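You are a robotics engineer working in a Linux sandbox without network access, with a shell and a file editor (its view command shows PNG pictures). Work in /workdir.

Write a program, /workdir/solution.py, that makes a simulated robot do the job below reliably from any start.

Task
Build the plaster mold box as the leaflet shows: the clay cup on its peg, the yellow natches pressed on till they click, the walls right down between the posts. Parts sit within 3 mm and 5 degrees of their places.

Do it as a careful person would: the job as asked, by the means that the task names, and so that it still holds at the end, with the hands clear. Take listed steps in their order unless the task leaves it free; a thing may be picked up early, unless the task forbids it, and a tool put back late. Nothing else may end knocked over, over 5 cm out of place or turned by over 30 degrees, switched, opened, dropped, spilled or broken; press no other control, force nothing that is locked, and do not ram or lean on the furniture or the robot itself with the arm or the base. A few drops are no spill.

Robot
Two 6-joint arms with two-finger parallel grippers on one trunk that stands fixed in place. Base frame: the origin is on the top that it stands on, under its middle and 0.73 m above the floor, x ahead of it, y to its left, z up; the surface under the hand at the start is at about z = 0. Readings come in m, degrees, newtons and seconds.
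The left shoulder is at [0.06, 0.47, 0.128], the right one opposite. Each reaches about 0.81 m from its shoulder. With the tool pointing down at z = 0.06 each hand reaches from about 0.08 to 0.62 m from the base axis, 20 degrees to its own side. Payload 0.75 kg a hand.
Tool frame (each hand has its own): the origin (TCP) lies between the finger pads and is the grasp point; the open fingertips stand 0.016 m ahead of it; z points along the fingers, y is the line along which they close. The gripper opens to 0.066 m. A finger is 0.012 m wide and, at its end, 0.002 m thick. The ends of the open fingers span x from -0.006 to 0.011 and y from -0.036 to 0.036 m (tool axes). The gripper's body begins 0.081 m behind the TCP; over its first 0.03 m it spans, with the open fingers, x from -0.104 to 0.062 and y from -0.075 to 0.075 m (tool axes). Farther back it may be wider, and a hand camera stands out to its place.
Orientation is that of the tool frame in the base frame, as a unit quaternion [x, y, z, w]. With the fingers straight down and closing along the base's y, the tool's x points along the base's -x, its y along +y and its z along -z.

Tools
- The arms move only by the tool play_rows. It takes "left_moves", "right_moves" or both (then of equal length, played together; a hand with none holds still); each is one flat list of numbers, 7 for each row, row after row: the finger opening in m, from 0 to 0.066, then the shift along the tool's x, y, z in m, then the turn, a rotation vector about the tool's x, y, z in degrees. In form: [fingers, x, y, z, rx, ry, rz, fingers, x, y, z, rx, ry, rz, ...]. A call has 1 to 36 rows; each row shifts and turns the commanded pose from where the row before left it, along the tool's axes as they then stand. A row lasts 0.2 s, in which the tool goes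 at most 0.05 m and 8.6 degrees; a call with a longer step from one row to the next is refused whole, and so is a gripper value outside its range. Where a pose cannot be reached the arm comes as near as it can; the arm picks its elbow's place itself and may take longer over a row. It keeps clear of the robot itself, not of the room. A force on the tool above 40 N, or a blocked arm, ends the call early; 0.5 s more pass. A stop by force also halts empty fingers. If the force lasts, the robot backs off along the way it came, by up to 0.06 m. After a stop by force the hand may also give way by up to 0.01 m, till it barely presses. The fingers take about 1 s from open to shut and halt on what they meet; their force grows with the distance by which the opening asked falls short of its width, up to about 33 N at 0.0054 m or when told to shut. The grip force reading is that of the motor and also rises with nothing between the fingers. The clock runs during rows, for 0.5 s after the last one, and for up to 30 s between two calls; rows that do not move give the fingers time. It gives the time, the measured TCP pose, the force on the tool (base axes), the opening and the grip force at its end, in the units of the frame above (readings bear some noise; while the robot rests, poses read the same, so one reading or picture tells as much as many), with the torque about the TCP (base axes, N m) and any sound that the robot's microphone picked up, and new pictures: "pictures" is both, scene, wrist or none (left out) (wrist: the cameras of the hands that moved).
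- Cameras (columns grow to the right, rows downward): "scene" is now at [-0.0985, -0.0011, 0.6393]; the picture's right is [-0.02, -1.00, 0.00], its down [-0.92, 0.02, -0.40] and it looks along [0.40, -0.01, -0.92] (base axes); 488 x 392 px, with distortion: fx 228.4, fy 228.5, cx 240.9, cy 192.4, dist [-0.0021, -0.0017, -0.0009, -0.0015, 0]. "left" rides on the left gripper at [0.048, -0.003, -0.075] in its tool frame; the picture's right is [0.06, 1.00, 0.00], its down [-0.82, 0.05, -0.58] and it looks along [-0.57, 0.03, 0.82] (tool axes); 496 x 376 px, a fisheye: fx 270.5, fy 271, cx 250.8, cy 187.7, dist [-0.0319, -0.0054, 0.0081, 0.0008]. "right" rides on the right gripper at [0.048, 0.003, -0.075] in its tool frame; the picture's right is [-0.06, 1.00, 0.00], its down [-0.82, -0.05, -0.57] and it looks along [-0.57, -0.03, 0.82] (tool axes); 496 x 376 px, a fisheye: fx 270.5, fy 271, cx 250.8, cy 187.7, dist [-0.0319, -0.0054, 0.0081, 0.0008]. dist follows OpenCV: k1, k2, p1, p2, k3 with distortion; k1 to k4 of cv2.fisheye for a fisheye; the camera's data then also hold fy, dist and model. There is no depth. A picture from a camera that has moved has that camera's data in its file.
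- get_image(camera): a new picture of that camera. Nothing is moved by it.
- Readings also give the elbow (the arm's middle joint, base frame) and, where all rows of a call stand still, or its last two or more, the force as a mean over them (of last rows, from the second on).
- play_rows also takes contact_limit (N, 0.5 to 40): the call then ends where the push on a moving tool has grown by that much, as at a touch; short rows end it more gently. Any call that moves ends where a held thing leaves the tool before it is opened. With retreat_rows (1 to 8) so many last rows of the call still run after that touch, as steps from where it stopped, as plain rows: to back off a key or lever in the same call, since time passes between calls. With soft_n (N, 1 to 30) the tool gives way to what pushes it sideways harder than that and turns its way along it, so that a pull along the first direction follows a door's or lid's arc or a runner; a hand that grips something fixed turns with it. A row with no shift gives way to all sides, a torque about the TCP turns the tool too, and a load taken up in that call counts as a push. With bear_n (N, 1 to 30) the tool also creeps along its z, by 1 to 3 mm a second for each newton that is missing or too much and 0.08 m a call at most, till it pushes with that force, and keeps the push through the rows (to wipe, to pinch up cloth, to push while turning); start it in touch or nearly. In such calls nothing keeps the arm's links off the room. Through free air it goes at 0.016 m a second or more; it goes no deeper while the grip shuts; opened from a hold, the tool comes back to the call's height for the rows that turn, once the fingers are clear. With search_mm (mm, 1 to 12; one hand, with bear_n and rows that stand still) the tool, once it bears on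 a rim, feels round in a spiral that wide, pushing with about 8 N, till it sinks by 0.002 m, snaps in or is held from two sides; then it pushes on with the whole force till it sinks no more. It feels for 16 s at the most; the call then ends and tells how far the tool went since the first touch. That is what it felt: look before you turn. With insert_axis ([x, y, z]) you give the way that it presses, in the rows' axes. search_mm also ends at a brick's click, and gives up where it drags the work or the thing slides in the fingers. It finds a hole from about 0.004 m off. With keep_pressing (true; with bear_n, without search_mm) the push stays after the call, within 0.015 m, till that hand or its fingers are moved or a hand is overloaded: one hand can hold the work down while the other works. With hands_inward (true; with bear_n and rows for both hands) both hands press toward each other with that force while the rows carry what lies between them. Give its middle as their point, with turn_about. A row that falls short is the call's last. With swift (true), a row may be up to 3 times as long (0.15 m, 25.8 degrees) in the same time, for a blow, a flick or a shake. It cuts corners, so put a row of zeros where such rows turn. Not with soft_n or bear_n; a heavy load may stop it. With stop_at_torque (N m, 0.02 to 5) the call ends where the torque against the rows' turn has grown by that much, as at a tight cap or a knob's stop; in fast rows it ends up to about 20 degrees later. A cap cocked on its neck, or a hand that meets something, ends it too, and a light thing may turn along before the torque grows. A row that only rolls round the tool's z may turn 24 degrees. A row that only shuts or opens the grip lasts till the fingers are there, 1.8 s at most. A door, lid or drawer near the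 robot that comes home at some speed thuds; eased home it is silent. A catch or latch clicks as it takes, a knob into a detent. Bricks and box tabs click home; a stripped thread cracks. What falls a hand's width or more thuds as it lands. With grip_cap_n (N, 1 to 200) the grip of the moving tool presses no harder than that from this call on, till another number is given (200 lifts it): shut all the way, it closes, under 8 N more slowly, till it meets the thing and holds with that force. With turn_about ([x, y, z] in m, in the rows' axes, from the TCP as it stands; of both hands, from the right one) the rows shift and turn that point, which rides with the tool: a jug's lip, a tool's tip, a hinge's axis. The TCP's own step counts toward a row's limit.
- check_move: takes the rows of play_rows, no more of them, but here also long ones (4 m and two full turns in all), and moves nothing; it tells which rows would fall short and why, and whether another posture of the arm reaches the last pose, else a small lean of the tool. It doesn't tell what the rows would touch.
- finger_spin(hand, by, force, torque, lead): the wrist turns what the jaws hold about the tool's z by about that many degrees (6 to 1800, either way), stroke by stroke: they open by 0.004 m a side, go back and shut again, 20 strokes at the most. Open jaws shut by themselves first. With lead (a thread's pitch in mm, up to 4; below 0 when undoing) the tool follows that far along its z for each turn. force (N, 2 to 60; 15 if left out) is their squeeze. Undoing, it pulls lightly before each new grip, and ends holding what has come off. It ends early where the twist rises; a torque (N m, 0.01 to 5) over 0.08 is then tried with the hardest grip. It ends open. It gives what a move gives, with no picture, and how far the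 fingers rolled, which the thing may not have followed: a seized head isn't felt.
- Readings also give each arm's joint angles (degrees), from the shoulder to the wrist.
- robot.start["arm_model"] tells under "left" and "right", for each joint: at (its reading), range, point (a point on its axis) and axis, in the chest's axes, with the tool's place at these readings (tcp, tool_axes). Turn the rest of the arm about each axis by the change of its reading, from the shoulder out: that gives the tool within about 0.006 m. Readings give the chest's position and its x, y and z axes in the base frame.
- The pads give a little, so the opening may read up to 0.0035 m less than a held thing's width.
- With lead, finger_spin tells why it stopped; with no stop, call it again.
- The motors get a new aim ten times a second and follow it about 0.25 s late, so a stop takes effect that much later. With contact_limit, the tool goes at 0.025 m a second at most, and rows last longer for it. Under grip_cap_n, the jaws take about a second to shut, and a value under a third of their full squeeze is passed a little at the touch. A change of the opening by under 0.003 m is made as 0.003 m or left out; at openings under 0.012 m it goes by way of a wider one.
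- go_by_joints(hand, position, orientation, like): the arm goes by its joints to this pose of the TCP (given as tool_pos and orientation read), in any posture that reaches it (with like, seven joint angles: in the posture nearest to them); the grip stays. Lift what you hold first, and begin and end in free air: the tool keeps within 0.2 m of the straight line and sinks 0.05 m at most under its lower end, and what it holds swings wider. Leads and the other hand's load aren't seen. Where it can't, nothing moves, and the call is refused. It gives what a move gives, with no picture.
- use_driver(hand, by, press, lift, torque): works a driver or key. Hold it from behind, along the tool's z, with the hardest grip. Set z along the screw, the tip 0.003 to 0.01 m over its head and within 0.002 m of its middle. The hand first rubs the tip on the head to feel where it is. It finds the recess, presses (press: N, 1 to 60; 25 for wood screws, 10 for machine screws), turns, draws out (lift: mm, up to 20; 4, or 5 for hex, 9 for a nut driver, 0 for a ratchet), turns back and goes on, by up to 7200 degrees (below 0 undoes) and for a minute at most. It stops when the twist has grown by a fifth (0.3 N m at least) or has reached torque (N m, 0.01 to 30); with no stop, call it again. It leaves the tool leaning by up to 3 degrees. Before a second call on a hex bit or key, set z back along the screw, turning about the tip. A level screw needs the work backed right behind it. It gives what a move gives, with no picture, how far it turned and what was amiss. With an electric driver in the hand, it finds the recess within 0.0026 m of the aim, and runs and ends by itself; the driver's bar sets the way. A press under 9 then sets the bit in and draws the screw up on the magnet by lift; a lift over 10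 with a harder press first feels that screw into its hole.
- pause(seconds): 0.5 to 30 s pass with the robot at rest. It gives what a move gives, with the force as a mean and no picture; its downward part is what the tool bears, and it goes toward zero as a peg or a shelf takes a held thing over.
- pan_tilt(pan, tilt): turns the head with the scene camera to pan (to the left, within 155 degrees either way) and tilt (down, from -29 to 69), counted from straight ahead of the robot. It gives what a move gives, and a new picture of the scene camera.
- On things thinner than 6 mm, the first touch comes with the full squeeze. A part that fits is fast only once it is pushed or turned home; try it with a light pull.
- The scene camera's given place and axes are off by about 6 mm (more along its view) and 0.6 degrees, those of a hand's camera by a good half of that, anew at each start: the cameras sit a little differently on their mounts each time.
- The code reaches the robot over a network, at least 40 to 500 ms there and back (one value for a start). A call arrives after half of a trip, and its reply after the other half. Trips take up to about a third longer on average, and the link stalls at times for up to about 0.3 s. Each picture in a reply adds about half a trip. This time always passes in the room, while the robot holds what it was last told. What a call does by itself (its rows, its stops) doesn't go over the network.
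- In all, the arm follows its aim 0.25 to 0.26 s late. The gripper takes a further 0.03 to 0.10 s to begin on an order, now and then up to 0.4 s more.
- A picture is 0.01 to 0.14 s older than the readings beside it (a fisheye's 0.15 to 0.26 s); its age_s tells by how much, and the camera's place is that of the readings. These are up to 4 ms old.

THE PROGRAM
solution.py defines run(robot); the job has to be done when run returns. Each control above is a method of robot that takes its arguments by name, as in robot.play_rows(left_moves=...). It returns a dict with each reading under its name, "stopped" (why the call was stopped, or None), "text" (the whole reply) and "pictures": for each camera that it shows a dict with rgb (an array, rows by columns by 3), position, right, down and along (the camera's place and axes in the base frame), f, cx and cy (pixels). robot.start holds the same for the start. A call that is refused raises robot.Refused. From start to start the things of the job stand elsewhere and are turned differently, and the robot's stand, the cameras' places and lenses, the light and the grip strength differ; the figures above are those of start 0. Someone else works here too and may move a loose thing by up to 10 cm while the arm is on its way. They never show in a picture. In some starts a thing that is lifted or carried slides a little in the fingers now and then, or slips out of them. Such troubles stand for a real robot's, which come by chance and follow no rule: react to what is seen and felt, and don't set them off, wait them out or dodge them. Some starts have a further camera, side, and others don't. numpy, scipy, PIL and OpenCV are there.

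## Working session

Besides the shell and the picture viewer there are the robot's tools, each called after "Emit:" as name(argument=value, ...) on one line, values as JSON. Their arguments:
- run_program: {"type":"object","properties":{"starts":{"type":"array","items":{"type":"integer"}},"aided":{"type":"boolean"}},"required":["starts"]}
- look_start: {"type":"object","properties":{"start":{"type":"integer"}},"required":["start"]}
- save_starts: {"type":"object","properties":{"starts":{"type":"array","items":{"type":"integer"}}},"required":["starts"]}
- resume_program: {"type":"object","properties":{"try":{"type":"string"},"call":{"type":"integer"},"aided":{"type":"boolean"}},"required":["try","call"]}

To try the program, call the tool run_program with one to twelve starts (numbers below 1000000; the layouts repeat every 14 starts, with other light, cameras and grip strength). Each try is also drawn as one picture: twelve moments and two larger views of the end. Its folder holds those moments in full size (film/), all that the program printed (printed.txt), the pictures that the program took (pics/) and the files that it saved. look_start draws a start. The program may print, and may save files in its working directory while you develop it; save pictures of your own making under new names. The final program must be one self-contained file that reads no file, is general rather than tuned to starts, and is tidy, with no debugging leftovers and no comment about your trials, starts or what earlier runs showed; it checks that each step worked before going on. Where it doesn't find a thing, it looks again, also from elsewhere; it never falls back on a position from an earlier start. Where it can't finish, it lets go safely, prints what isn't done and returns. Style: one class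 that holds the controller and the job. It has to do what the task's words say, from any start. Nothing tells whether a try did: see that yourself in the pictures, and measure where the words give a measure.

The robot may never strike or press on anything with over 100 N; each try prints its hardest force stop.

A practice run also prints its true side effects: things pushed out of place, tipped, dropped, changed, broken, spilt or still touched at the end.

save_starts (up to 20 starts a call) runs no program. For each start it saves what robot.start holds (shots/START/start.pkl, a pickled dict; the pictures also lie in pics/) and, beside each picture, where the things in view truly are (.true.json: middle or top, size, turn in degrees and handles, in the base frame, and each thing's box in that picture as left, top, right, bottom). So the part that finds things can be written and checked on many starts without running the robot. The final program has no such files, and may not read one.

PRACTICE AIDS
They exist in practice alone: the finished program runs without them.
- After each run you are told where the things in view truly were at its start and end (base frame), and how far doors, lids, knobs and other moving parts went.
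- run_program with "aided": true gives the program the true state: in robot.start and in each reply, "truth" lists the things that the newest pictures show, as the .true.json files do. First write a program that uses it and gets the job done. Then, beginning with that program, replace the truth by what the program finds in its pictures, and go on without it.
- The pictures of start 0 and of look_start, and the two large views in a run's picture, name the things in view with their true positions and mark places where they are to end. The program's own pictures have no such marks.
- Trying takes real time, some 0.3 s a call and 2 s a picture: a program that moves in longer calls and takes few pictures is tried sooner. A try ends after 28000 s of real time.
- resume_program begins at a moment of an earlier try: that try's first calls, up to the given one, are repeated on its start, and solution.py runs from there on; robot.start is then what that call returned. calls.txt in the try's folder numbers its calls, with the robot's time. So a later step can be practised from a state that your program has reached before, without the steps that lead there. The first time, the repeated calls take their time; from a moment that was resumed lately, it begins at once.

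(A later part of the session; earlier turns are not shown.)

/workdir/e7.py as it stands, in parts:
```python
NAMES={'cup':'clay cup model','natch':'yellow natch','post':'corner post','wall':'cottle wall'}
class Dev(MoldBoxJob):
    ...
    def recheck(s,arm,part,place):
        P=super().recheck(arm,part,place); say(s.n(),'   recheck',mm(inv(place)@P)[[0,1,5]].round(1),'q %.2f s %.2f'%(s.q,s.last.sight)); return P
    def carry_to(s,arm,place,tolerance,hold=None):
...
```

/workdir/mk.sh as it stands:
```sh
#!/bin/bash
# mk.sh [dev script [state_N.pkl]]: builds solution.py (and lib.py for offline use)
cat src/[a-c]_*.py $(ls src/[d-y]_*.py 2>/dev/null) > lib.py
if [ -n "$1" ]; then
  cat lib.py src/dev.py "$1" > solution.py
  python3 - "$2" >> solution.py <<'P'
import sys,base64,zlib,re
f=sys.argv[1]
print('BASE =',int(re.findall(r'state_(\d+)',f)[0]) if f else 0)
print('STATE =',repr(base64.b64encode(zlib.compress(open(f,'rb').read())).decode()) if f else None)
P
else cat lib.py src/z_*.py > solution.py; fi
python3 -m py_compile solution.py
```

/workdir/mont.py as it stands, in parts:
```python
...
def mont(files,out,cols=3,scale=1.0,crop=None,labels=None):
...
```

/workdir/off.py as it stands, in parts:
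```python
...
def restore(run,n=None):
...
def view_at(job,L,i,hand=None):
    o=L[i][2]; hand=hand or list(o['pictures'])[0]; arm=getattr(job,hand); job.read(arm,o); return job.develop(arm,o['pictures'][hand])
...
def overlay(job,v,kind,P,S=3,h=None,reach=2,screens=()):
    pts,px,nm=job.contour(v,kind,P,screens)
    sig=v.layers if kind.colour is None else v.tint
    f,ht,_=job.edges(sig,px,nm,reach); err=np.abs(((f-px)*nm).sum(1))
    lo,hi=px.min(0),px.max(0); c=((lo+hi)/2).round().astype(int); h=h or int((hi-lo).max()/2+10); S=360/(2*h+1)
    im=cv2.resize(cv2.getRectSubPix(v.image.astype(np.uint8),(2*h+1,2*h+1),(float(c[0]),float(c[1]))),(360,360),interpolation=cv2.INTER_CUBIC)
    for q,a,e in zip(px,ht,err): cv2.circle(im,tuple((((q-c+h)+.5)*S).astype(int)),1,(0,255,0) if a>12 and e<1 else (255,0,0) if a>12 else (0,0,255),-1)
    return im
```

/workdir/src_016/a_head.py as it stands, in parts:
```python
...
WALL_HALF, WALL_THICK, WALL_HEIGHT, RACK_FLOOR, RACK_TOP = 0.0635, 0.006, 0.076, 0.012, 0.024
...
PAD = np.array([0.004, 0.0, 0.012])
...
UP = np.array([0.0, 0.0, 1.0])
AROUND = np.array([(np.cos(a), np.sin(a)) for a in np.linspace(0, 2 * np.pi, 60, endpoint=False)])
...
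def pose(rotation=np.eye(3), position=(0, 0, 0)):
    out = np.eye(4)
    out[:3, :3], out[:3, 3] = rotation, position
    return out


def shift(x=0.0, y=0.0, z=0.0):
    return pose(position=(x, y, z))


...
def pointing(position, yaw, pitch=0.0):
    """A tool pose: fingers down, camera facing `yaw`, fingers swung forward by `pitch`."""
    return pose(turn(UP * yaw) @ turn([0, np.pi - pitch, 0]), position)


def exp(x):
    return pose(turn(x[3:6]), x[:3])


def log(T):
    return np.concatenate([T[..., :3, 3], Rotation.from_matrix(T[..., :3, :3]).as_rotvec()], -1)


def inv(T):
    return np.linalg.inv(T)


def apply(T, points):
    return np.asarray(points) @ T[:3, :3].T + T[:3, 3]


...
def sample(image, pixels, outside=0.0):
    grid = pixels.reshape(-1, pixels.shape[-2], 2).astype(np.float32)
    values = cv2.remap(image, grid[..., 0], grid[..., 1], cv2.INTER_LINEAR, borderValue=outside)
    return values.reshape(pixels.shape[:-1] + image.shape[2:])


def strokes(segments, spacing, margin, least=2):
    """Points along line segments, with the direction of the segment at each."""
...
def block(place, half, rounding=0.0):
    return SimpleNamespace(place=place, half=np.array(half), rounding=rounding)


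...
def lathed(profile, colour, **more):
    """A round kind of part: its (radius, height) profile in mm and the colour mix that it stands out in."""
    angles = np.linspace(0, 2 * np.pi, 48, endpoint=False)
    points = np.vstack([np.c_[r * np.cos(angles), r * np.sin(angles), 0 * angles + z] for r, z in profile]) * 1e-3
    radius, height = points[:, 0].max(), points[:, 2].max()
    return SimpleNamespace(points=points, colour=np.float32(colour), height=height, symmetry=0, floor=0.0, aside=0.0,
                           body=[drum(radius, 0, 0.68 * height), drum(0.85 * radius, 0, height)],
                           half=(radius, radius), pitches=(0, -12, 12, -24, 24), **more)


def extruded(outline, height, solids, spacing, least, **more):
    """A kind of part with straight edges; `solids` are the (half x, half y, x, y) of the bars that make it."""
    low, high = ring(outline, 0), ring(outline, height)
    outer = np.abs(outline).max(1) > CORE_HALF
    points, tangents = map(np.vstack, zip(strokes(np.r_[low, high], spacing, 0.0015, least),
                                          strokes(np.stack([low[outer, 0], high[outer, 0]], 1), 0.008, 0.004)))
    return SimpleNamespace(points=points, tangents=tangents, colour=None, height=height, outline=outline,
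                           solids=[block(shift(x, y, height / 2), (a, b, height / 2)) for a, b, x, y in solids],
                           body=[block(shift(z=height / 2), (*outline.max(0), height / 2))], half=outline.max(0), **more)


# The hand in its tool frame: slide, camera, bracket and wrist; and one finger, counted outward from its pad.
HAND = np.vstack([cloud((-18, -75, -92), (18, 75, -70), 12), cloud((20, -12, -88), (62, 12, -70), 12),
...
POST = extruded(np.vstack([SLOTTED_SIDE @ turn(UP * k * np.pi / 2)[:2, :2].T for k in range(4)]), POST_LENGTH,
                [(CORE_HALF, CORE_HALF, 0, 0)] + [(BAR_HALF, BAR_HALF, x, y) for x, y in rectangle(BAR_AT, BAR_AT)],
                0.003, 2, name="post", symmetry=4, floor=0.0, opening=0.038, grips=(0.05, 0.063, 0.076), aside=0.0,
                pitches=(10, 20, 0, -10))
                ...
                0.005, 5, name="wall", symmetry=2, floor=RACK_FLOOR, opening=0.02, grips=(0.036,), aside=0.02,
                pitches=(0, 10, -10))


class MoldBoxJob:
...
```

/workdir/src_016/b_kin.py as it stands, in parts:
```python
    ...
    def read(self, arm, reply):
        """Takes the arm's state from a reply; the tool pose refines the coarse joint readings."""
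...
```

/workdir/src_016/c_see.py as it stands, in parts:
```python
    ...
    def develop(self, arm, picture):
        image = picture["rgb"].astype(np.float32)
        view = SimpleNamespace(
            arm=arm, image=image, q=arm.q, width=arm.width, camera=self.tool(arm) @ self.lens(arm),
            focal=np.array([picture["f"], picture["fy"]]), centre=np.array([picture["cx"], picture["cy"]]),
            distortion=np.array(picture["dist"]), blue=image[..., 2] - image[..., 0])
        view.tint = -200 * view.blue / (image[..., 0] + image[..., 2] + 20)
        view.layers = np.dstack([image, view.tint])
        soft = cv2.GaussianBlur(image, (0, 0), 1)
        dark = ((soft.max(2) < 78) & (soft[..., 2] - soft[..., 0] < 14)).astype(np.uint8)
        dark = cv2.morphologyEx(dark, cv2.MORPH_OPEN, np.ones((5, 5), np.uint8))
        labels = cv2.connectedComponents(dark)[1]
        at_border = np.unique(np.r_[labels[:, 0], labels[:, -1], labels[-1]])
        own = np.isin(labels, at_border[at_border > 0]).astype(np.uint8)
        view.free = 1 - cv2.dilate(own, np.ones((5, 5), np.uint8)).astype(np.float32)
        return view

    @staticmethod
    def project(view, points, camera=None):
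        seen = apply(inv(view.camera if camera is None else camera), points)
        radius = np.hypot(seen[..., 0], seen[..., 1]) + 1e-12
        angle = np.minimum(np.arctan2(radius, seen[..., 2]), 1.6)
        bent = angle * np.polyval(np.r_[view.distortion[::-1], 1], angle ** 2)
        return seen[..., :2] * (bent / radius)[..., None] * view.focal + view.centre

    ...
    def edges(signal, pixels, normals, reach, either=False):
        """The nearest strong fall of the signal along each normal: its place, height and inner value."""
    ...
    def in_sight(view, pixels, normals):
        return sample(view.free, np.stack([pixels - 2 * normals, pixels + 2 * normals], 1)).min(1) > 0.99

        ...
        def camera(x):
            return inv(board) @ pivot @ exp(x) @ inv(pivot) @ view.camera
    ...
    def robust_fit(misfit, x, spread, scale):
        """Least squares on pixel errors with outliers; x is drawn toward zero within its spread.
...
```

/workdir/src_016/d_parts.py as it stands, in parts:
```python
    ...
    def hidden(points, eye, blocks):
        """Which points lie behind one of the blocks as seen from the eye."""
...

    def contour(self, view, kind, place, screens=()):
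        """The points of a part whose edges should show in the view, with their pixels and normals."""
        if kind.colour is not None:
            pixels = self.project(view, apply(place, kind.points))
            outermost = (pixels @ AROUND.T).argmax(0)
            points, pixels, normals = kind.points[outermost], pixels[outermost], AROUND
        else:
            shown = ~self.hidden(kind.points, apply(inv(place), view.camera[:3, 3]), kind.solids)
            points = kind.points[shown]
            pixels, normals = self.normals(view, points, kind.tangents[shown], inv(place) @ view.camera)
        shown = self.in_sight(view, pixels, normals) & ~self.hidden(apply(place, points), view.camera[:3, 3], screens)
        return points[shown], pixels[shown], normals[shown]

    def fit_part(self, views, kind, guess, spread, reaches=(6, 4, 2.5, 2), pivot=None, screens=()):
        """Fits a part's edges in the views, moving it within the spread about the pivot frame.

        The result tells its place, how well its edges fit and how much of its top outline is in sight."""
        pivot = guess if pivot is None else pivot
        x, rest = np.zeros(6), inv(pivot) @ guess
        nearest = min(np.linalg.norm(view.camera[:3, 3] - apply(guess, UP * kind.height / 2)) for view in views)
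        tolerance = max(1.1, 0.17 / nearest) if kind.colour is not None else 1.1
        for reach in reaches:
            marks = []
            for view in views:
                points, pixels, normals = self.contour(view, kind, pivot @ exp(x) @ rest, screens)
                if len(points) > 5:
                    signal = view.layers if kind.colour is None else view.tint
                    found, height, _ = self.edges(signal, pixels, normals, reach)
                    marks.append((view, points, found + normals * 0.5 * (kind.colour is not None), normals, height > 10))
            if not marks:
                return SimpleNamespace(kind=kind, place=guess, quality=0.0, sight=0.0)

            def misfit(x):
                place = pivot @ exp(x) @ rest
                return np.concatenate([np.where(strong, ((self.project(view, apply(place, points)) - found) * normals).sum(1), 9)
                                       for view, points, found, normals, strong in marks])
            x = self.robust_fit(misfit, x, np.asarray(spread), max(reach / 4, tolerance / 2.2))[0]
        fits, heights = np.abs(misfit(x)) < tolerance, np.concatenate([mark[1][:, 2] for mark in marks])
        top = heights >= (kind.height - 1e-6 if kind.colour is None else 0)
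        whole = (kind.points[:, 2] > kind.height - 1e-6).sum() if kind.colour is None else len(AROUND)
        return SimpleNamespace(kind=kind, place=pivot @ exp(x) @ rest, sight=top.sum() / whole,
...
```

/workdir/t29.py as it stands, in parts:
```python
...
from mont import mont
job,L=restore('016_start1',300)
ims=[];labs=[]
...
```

View /workdir/v/w2.png

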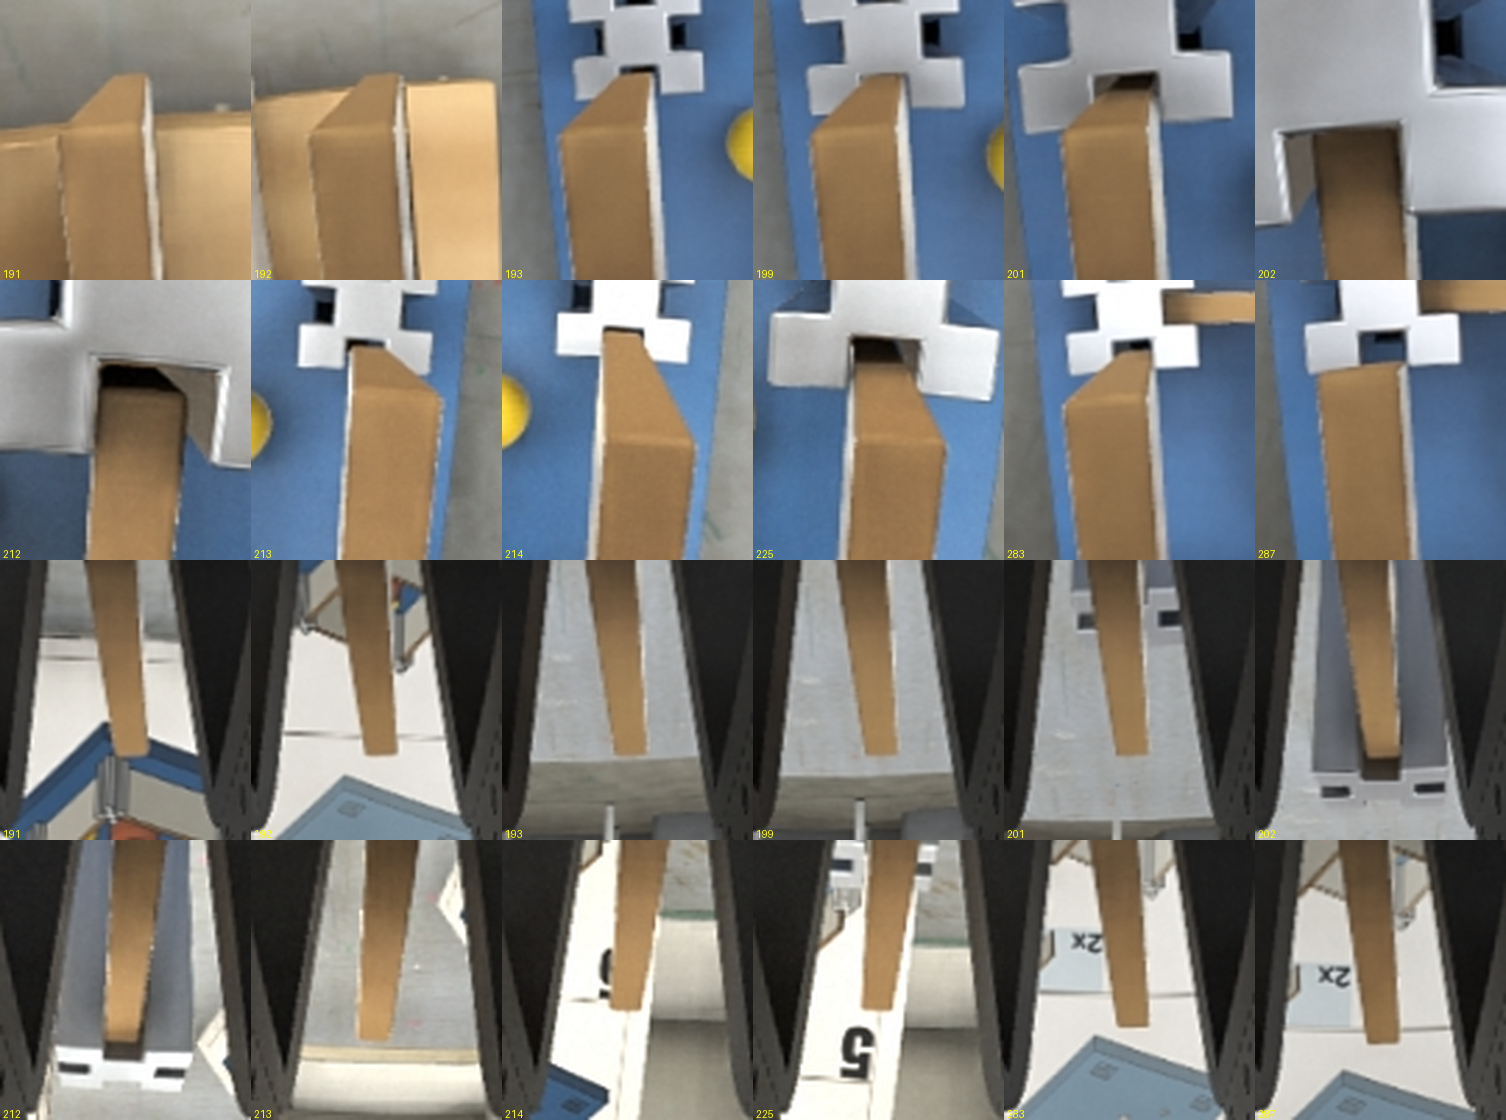

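```bash
cd /workdir && python3 - <<'E'
import re
p='src/a_head.py'; s=open(p).read()
s=s.replace('''    return SimpleNamespace(points=points, colour=np.float32(colour), height=height, symmetry=0, floor=0.0, aside=0.0,
''','''    return SimpleNamespace(points=points, colour=np.float32(colour), height=height, symmetry=0, floor=0.0, aside=0.0,
                           signal="tint", key=np.ones(len(AROUND), bool),
''')
s=s.replace('''    return SimpleNamespace(points=points, tangents=tangents, colour=None, height=height, outline=outline,
''','''    return SimpleNamespace(points=points, tangents=tangents, signal="layers", key=points[:, 2] > height - 1e-6,
                           height=height, outline=outline,
''')
s=s.replace('''# The hand in its tool frame''','''def cut_edge(half, thick, height):
    """The four narrow faces of a plate. A point is on their outline when its face is turned to the eye and the next is not."""
    corners = np.array([(half, 0, height), (-half, 0, height), (-half, 0, 0), (half, 0, 0)])
    normals, across, rows = np.array([(0, 0, 1), (-1, 0, 0), (0, 0, -1), (1, 0, 0)]), np.array([0, thick, 0]), []
    for k in range(4):
        a, b = corners[k - 1], corners[k]
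        face = [a + across, b + across, b - across, a - across]
        for side, beyond in enumerate([np.zeros(3), normals[k], np.zeros(3), normals[k - 2]]):
            points, tangents = strokes([(face[side], face[(side + 1) % 4])], 0.009, 0.0012, 8)
            rows += [np.r_[point, tangents[0], normals[k - 1], beyond] for point in points]
    points, tangents, facing, beyond = np.hsplit(np.array(rows), 4)
    return SimpleNamespace(points=points, tangents=tangents, facing=facing, beyond=beyond, signal="tan",
                           key=(tangents[:, 0] == 0), height=height)


# The hand in its tool frame''')
s=s.replace('''                pitches=(0, 10, -10))
''','''                pitches=(0, 10, -10))
WALL_EDGE = cut_edge(WALL_HALF, WALL_THICK / 2, WALL_HEIGHT)
''')
open(p,'w').write(s)
p='src/c_see.py'; s=open(p).read()
s=s.replace('''        view.layers = np.dstack([image, view.tint])
''','''        view.layers, view.tan = np.dstack([image, view.tint]), np.maximum(np.minimum(view.tint, 150 - view.tint), 0)
''')
open(p,'w').write(s)
p='src/d_parts.py'; s=open(p).read()
a=s.index('    def contour('); b=s.index('    @staticmethod\n    def grain')
s=s[:a]+'''    def contour(self, view, kind, place, screens=()):
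        """The points of a part whose edges should show in the view: with pixels, normals and whether they are key."""
        eye = apply(inv(place), view.camera[:3, 3])
        if kind.signal == "tint":
            pixels = self.project(view, apply(place, kind.points))
            outermost = (pixels @ AROUND.T).argmax(0)
            points, pixels, normals, key = kind.points[outermost], pixels[outermost], AROUND, kind.key
        else:
            if kind.signal == "tan":
                rays = eye - kind.points
                shown = ((rays * kind.facing).sum(1) > 0) & ((rays * kind.beyond).sum(1) <= 0)
            else:
                shown = ~self.hidden(kind.points, eye, kind.solids)
            points, key = kind.points[shown], kind.key[shown]
            pixels, normals = self.normals(view, points, kind.tangents[shown], inv(place) @ view.camera)
        shown = self.in_sight(view, pixels, normals) & ~self.hidden(apply(place, points), view.camera[:3, 3], screens)
        return points[shown], pixels[shown], normals[shown], key[shown]

    def fit_part(self, views, kind, guess, spread, reaches=(6, 4, 2.5, 2), pivot=None, screens=()):
        """Fits a part's edges in the views, moving it within the spread about the pivot frame.

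        The result tells its place, how well its edges fit and how much of its key outline is in sight."""
        pivot = guess if pivot is None else pivot
        x, rest, rounded = np.zeros(6), inv(pivot) @ guess, kind.signal == "tint"
        nearest = min(np.linalg.norm(view.camera[:3, 3] - apply(guess, UP * kind.height / 2)) for view in views)
        tolerance = max(1.1, 0.17 / nearest) if rounded else 1.1
        for reach in reaches:
            marks, keys = [], []
            for view in views:
                points, pixels, normals, key = self.contour(view, kind, pivot @ exp(x) @ rest, screens)
                if len(points) > 5:
                    found, height, _ = self.edges(getattr(view, kind.signal), pixels, normals, reach)
                    marks.append((view, points, found + 0.5 * rounded * normals, normals, height > 10))
                    keys.append(key)
            if not marks:
                return SimpleNamespace(kind=kind, place=guess, quality=0.0, sight=0.0)

            def misfit(x):
                place = pivot @ exp(x) @ rest
                return np.concatenate([np.where(strong, ((self.project(view, apply(place, points)) - found) * normals).sum(1), 9)
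                                       for view, points, found, normals, strong in marks])
            x = self.robust_fit(misfit, x, np.asarray(spread), max(reach / 4, tolerance / 2.2))[0]
        fits, key = np.abs(misfit(x)) < tolerance, np.concatenate(keys)
        return SimpleNamespace(kind=kind, place=pivot @ exp(x) @ rest, sight=key.sum() / kind.key.sum(),
                               quality=min(fits[key].sum() / max(key.sum(), 1), fits.mean() + 0.15))

'''+s[b:]
s=s.replace("if kind.colour is not None:\n            return [place for view","if kind.signal == \"tint\":\n            return [place for view")
open(p,'w').write(s)
p='off.py'; s=open(p).read()
s=s.replace("pts,px,nm=job.contour","pts,px,nm,key=job.contour").replace("sig=v.layers if kind.colour is None else v.tint","sig=getattr(v,kind.signal)")
open(p,'w').write(s)
E
./mk.sh e7.py
cat > t30.py <<'E'
from off import *
from mont import mont
import sys
def mm(T): return log(T)*np.repeat([1e3,57.3],3)
job,L=restore('016_start1',300)
def seq(I,hand,spread0,spread):
    arm=getattr(job,hand)
    hold=shift(*PAD)@inv(pointing((-0.02,0,0.036),0,0)); h0=hold
    for n,i in enumerate(I):
        v=view_at(job,L,i,hand); v.free[:]=1
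        tool=job.tool(arm); guess=tool@hold; pivot=pose(guess[:3,:3],apply(tool,PAD))
        scr=[block(g.place@s.place,s.half) for g in job.goals if g.kind is POST for s in POST.solids]
        best=None
        for sw in (0,-4,4,-8,8,-12,12,-16,16):
            start=pivot@exp(np.array([0,0,0,0,np.radians(sw),0]))@inv(pivot)@guess
            r=job.fit_part([v],WALL_EDGE,start,spread if n else spread0,(10,6,4,2,2),pivot,scr)
            if best is None or r.quality>best.quality+0.1: best=r
            if best.quality>0.85: break
        hold=inv(tool)@best.place
        P0=pose(h0[:3,:3],PAD)
        d=mm(inv(P0)@hold@inv(h0)@P0)
        t=[t for t in L[i][2]['truth'] if t['name']=='cottle wall']
        c=apply(best.place,(0,0,0.038)); t=min(t,key=lambda t:np.linalg.norm(np.array(t['centre'])-c))
        print(i,sw,d.round(1),'q %.2f s %.2f'%(best.quality,best.sight),'tilt %.1f'%np.degrees(np.arccos(best.place[2,2])),t['tilt'],((c-t['centre'])*1e3).round(0))
        ims.append(overlay(job,v,WALL_EDGE,best.place,screens=scr)); labs.append(str(i))
ims=[];labs=[]
s0=(0.002,0.001,0.002,0.01,0.01,0.01); s1=(0.0004,0.0003,0.002,0.004,0.06,0.004)
seq([191,192,193,199,200,201,202],'right',s0,s1)
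seq([212,213,214,223,224,225,226],'left',s0,s1)
seq([281,282,283,287,288,289,294,295,296,297,298,304,305,311,312,313,314,315,319,320],'right',s0,s1)
mont(ims[:12],'v/w3.png',4,1,labels=labs)
E
python3 t30.py
```

```text
191 0 [ 0.1  0.1  0.3 -0.1  0.1  0.2] q 0.97 s 0.33 tilt 0.3 0 [-7. -4.  0.]
192 0 [ 0.1  0.1  0.6 -0.2  0.3  0.2] q 0.91 s 0.33 tilt 0.5 0 [-7. -3. -0.]
193 16 [ 0.2  0.   1.1 -0.1  0.8  0.1] q 0.75 s 0.33 tilt 1.1 1 [-7. -3.  0.]
199 0 [ 0.3 -0.   0.7 -0.1  0.4  0. ] q 0.97 s 0.33 tilt 0.4 1 [-7. -3.  0.]
200 0 [ 0.6 -0.1 -0.2 -0.1 -0.3  0. ] q 0.95 s 0.23 tilt 0.2 0 [-7. -2.  0.]
201 0 [ 0.8 -0.1 -1.2 -0.1 -1.  -0.1] q 0.94 s 0.17 tilt 0.7 0 [-7. -2. -1.]
202 0 [ 0.8 -0.1 -1.9 -0.1 -3.  -0.1] q 1.00 s 0.08 tilt 2.6 0 [-6. -2. -1.]
212 -4 [-0.7 -0.2 -2.5  0.1 -3.8 -0.1] q 1.00 s 0.08 tilt 3.9 1 [-6. -1. -1.]
213 16 [-0.5 -0.1 -1.6  0.  -2.  -0.1] q 0.69 s 0.33 tilt 2.0 1 [-6. -1. -1.]
214 16 [-0.6  0.  -1.5 -0.   3.2 -0.1] q 0.75 s 0.33 tilt 1.5 3 [-8. -2. -1.]
223 16 [-0.2 -0.  -2.7 -0.2  2.3 -0. ] q 0.81 s 0.33 tilt 2.8 1 [-6. -3. -2.]
224 16 [ 0.1  0.  -3.1 -0.2  2.  -0. ] q 0.72 s 0.33 tilt 4.1 2 [-5. -3. -2.]
225 16 [ 0.3 -0.  -2.5 -0.2  2.8  0. ] q 0.70 s 0.21 tilt 3.4 2 [-6. -3. -1.]
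226 0 [ 0.4  0.1 -2.3 -0.2  1.3 -0.2] q 1.00 s 0.08 tilt 2.7 1 [-6. -3. -1.]
281 0 [-0.4  0.1 -1.2 -0.3  0.   0.3] q 0.94 s 0.33 tilt 0.3 0 [-8. -3. -1.]
282 0 [-0.3  0.  -0.9 -0.2  0.3  0.3] q 0.92 s 0.33 tilt 0.4 0 [-7. -2. -1.]
283 16 [-0.2  0.1 -0.7 -0.1  0.6  0.2] q 0.81 s 0.33 tilt 0.4 1 [-6. -3.  0.]
287 -8 [-0.   0.1 -2.4 -0.1 -3.9  0.1] q 0.95 s 0.17 tilt 5.6 5 [-7. -2. -1.]
288 -4 [  0.5   0.1  -2.3  -0.1 -12.5  -0.1] q 0.92 s 0.17 tilt 13.1 12 [-6. -3. -1.]
289 0 [  0.8   0.   -3.1  -0.1 -13.5  -0.2] q 1.00 s 0.17 tilt 14.2 13 [-6. -3. -1.]
294 0 [  1.   -0.1  -3.5  -0.  -14.   -0.1] q 1.00 s 0.17 tilt 0.9 2 [-7. -3. -2.]
295 0 [  1.1  -0.1  -3.8  -0.  -14.2  -0.1] q 1.00 s 0.17 tilt 1.1 2 [-6. -3. -2.]
296 0 [  1.2  -0.1  -3.9  -0.  -14.4  -0.1] q 1.00 s 0.17 tilt 1.8 1 [-7. -3. -3.]
297 -4 [  1.4  -0.   -3.9  -0.1 -16.3   0. ] q 0.94 s 0.08 tilt 3.6 1 [-7. -3. -2.]
298 0 [  1.3  -0.   -4.4  -0.1 -15.7   0. ] q 1.00 s 0.17 tilt 3.0 1 [-6. -2. -3.]
304 0 [  1.3  -0.   -4.4  -0.1 -15.6   0. ] q 1.00 s 0.17 tilt 7.8 5 [-6. -3. -3.]
305 0 [  1.3  -0.   -4.2  -0.1 -15.7  -0. ] q 1.00 s 0.17 tilt 8.1 5 [-7. -2. -2.]
311 0 [  1.4  -0.1  -4.4  -0.  -15.9   0. ] q 1.00 s 0.17 tilt 4.5 2 [-6. -3. -2.]
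312 0 [  1.3  -0.1  -4.5  -0.  -16.    0. ] q 1.00 s 0.17 tilt 2.4 2 [-7. -3. -3.]
313 0 [  1.5  -0.1  -4.5  -0.  -16.1  -0. ] q 1.00 s 0.17 tilt 4.3 1 [-6. -3. -3.]
314 16 [-0.  -0.2 -3.7 -0.  -1.5 -0.3] q 0.67 s 0.06 tilt 12.2 1 [-8. -4. -7.]
315 -12 [  0.9  -0.2  -3.6  -0.1 -15.8  -0.2] q 1.00 s 0.17 tilt 2.3 1 [-7. -3. -2.]
319 0 [  1.1  -0.2  -4.   -0.1 -16.2  -0.2] q 1.00 s 0.17 tilt 1.7 2 [-7. -3. -2.]
320 0 [  1.2  -0.2  -4.2  -0.1 -16.4  -0.1] q 1.00 s 0.17 tilt 2.0 1 [-7. -3. -2.]
```

View /workdir/v/w3.png

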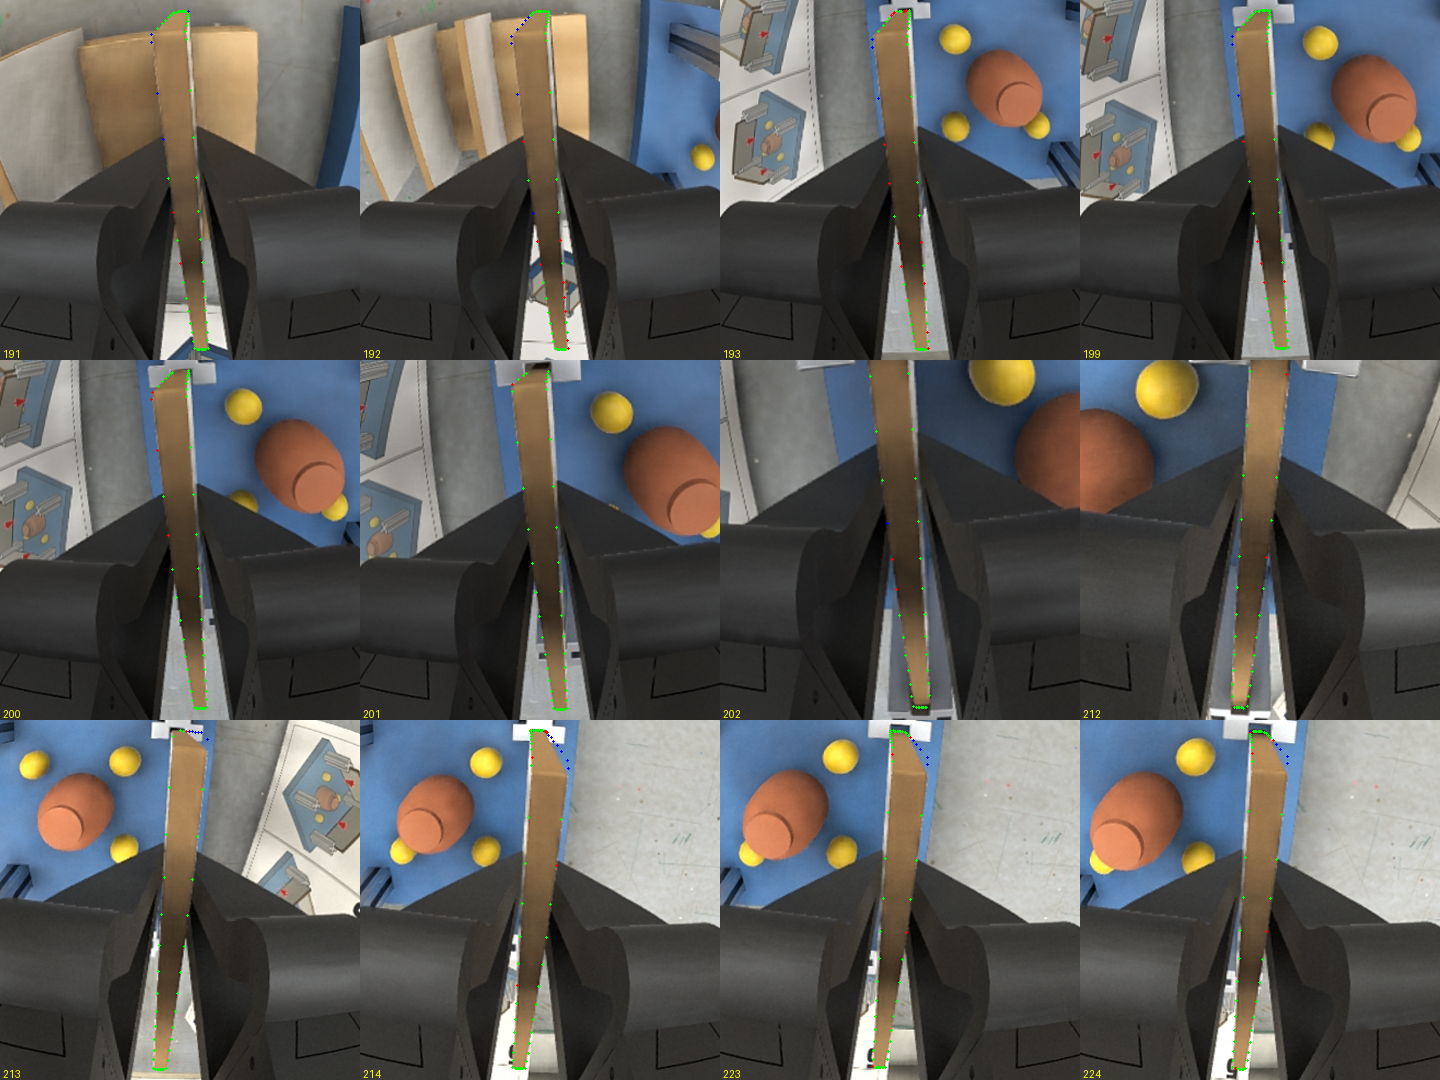

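```bash
cd /workdir && cat > t31.py <<'E'
from off import *
job,L=restore('016_start1',300)
hold=shift(*PAD)@inv(pointing((-0.02,0,0.036),0,0))
for i,hand in ((193,'right'),(199,'right'),(239,'right'),(261,'right'),(213,'left')):
    v=view_at(job,L,i,hand); P=job.tool(getattr(job,hand))@hold
    out=[]
    for x in np.arange(-0.058,0.06,0.0129):
        y=np.linspace(-0.006,0.006,121)
        pr=np.mean([sample(v.tan,job.project(v,apply(P,np.c_[0*y+x+d,y,0*y+0.076]))[None])[0] for d in (-0.001,0,0.001)],0)
        m=pr[45:75].mean(); k=np.nonzero(pr>m/2)[0]; 
        lo=60
        while lo>0 and pr[lo]>m/2: lo-=1
        hi=60
        while hi<120 and pr[hi]>m/2: hi+=1
        out.append('%.1f/%.1f(%d)'%((y[hi]-y[lo])*1e3-0.1,(y[hi]+y[lo])*500,m))
    print(i,*out)
v=view_at(job,L,193,'right'); print(v.image[85,215:265].astype(int)[::1].T)
E
python3 t31.py
```

```text
193 5.6/0.3(56) 5.6/0.3(53) 5.9/0.0(45) 5.6/0.0(46) 5.4/0.1(46) 5.5/0.1(49) 5.6/0.0(52) 5.6/0.0(54) 5.5/0.0(56) 5.6/0.0(56)
199 5.6/0.3(55) 5.5/0.2(53) 5.9/0.0(45) 5.7/0.0(45) 5.5/0.1(45) 5.4/0.1(49) 5.5/0.0(52) 5.5/0.0(54) 5.5/-0.1(56) 5.6/-0.0(56)
239 5.4/0.4(56) 5.4/0.4(53) 5.9/0.2(47) 5.4/0.4(48) 5.3/0.3(46) 5.4/0.3(50) 5.4/0.1(54) 5.4/0.1(55) 5.4/0.1(54) 5.6/0.0(54)
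261 5.5/0.3(56) 9.0/-1.4(54) 5.9/0.1(47) 5.5/0.3(47) 5.2/0.2(47) 5.4/0.3(50) 5.4/0.3(54) 6.0/-0.0(55) 5.8/-0.1(55) 6.3/0.1(54)
213 5.7/-0.3(59) 5.7/-0.3(58) 6.2/0.0(50) 5.7/-0.1(47) 5.7/-0.2(52) 5.8/-0.2(53) 5.7/-0.2(56) 5.9/-0.2(56) 5.8/-0.1(57) 5.7/-0.1(59)
[[ 81  85 102  96 110 127 135 136 136 136 139 140 140 139 140 139 140 140 141 141 143 144 144 142 142 142 142 143 142 140 140 134 127 180 208 218 202 133  93  82  83  84  84  84  85  85  85  85  84
   84]
 [116 116 119  93  91 100 106 106 106 106 109 109 109 109 110 108 109 110 110 109 111 112 112 111 111 110 111 112 111 109 108 105 104 164 200 214 205 145 116 112 115 115 116 116 117 117 116 116 115
  114]
 [161 155 142  92  70  69  73  72  72  72  75  75  75  74  75  74  75  75  75  75  77  77  76  75  76  75  76  77  75  73  73  72  77 147 189 210 209 163 147 151 157 157 157 157 158 158 157 157 156
  155]]
```

```bash
cd /workdir && sed -i 's/cut_edge(WALL_HALF, WALL_THICK \/ 2, WALL_HEIGHT)/cut_edge(WALL_HALF, WALL_THICK \/ 2 - 0.00025, WALL_HEIGHT)/' src/a_head.py && ./mk.sh e7.py && sed -i 's/^seq(\[212,213/seq([213/; s/^seq(\[281/seq([237,238,239,244,245,246],"right",s0,s1);seq([259,260,261,269,270,271],"right",s0,s1)\nseq([281/' t30.py && python3 t30.py
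```

```text
191 0 [-0.2  0.2  0.3 -0.2 -0.1  0.1] q 0.97 s 0.33 tilt 0.3 0 [-8. -4.  0.]
192 0 [-0.1  0.1  0.5 -0.2  0.1 -0. ] q 0.91 s 0.33 tilt 0.4 0 [-7. -3. -0.]
193 16 [-0.   0.1  0.8 -0.1  0.4 -0.1] q 0.81 s 0.33 tilt 0.8 1 [-7. -3.  0.]
199 0 [ 0.1  0.1  0.4 -0.1  0.1 -0.2] q 1.00 s 0.33 tilt 0.6 1 [-7. -3. -0.]
200 0 [ 0.   0.1  0.6 -0.   0.2 -0.2] q 1.00 s 0.21 tilt 0.3 0 [-7. -2.  1.]
201 0 [-0.1  0.1  0.6 -0.   0.2 -0.2] q 0.94 s 0.17 tilt 0.6 0 [-7. -3.  0.]
202 0 [-0.1  0.1  1.4 -0.  -0.5 -0.2] q 1.00 s 0.08 tilt 0.2 0 [-7. -3.  1.]
213 0 [ 0.8 -0.2  0.8  0.   0.4  0.1] q 0.91 s 0.33 tilt 0.6 1 [-7. -3.  1.]
214 0 [ 0.5 -0.1  0.4 -0.1  5.   0.1] q 0.97 s 0.33 tilt 3.3 3 [-6. -3.  0.]
223 0 [ 0.9 -0.1 -0.5 -0.1  4.4  0. ] q 1.00 s 0.33 tilt 0.8 1 [-5. -3. -0.]
224 0 [ 1.1 -0.1 -1.1 -0.   3.9  0.1] q 0.88 s 0.33 tilt 2.2 2 [-5. -3. -0.]
225 0 [ 0.9 -0.1 -0.6 -0.   4.4  0.1] q 0.95 s 0.21 tilt 1.8 2 [-5. -3.  0.]
226 0 [ 1.  -0.1  0.4 -0.   3.7 -0. ] q 1.00 s 0.08 tilt 0.4 1 [-6. -3.  1.]
237 0 [ 1.1  0.2 -1.2 -0.5 -0.3 -0.2] q 0.94 s 0.33 tilt 0.3 0 [-8. -3. -0.]
238 16 [ 1.3  0.1 -0.8 -0.4  0.1 -0.1] q 0.84 s 0.33 tilt 0.2 0 [-7. -3.  0.]
239 0 [ 1.6  0.  -0.9 -0.3  0.  -0.2] q 1.00 s 0.33 tilt 0.6 1 [-7. -3.  0.]
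244 0 [ 1.7 -0.  -1.2 -0.2 -0.2 -0.2] q 1.00 s 0.32 tilt 1.4 2 [-6. -2. -0.]
245 0 [ 1.5 -0.  -0.8 -0.2  0.1 -0.2] q 1.00 s 0.32 tilt 0.9 1 [-7. -2. -0.]
246 0 [ 1.4  0.  -0.8 -0.2 -0.  -0.2] q 1.00 s 0.17 tilt 0.2 1 [-7. -3.  0.]
259 0 [ 0.2  0.1 -0.9 -0.4 -0.   0.1] q 0.94 s 0.33 tilt 0.6 0 [-9. -3. -1.]
260 16 [ 0.2  0.1 -0.6 -0.3  0.2 -0. ] q 0.75 s 0.33 tilt 0.5 0 [-8. -3. -0.]
261 0 [ 0.4  0.1  0.4 -0.3  0.3 -0.1] q 1.00 s 0.33 tilt 0.3 1 [-6. -2.  1.]
269 0 [ 0.2  0.1  1.1 -0.2  0.7 -0.2] q 0.94 s 0.33 tilt 1.0 1 [-6. -2.  2.]
270 0 [ 0.2  0.1  0.6 -0.2  0.4 -0.2] q 0.97 s 0.33 tilt 0.2 0 [-6. -2.  1.]
271 0 [ 0.2  0.1  0.4 -0.1  0.3 -0.2] q 0.94 s 0.19 tilt 0.2 0 [-6. -2.  1.]
281 0 [-0.7  0.2 -1.3 -0.3 -0.2  0.2] q 0.97 s 0.33 tilt 0.4 0 [-8. -3. -1.]
282 0 [-0.6  0.1 -1.  -0.2  0.1  0.1] q 0.94 s 0.33 tilt 0.3 0 [-7. -2. -1.]
283 0 [-0.5  0.2 -0.9 -0.1  0.2 -0.1] q 0.88 s 0.33 tilt 0.3 1 [-7. -3.  0.]
287 16 [-0.2  0.1 -1.5 -0.1 -3.2 -0.2] q 0.84 s 0.33 tilt 4.9 5 [-7. -2. -0.]
288 -4 [ -0.1   0.2  -0.9  -0.1 -11.2  -0.4] q 1.00 s 0.17 tilt 11.9 12 [-6. -3. -0.]
289 0 [ -0.2   0.1  -0.8  -0.1 -11.4  -0.3] q 1.00 s 0.17 tilt 12.1 13 [-7. -3.  1.]
294 0 [ -0.4   0.1  -0.4  -0.1 -11.2  -0.3] q 1.00 s 0.17 tilt 2.8 2 [-7. -2.  0.]
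295 0 [ -0.4   0.1  -0.3  -0.1 -11.1  -0.2] q 1.00 s 0.17 tilt 2.6 2 [-7. -2.  0.]
296 0 [ -0.4   0.2  -0.2  -0.1 -11.1  -0.2] q 1.00 s 0.17 tilt 2.0 1 [-8. -3.  0.]
297 16 [ -0.4   0.2  -0.2  -0.2 -12.8  -0.2] q 0.50 s 0.17 tilt 0.8 1 [-7. -3.  1.]
298 0 [ -0.4   0.2  -0.4  -0.1 -12.   -0.2] q 1.00 s 0.17 tilt 1.2 1 [-7. -2.  0.]
304 0 [ -0.3   0.2  -0.5  -0.1 -12.   -0.3] q 1.00 s 0.17 tilt 4.2 5 [-7. -3.  0.]
305 0 [ -0.2   0.2  -0.5  -0.1 -12.3  -0.3] q 1.00 s 0.17 tilt 4.7 5 [-7. -2.  1.]
311 0 [ -0.3   0.1  -0.4  -0.1 -12.2  -0.2] q 1.00 s 0.17 tilt 1.1 2 [-7. -3.  1.]
312 0 [ -0.3   0.1  -0.4  -0.1 -12.3  -0.2] q 1.00 s 0.17 tilt 2.0 2 [-7. -3.  0.]
313 0 [ -0.2   0.2  -0.3  -0.1 -12.2  -0.3] q 1.00 s 0.17 tilt 0.8 1 [-7. -3.  0.]
314 16 [-0.7  0.1  1.1 -0.1  0.7 -0.4] q 0.62 s 0.08 tilt 14.4 1 [-7. -3. -3.]
315 -8 [ -0.9   0.    1.   -0.1 -11.6  -0.4] q 1.00 s 0.17 tilt 2.2 1 [-7. -2.  2.]
319 0 [ -0.7   0.1   0.4  -0.2 -12.1  -0.4] q 1.00 s 0.17 tilt 2.8 2 [-7. -3.  2.]
320 0 [ -0.5   0.1   0.2  -0.2 -12.3  -0.3] q 1.00 s 0.17 tilt 2.4 1 [-7. -3.  1.]
```

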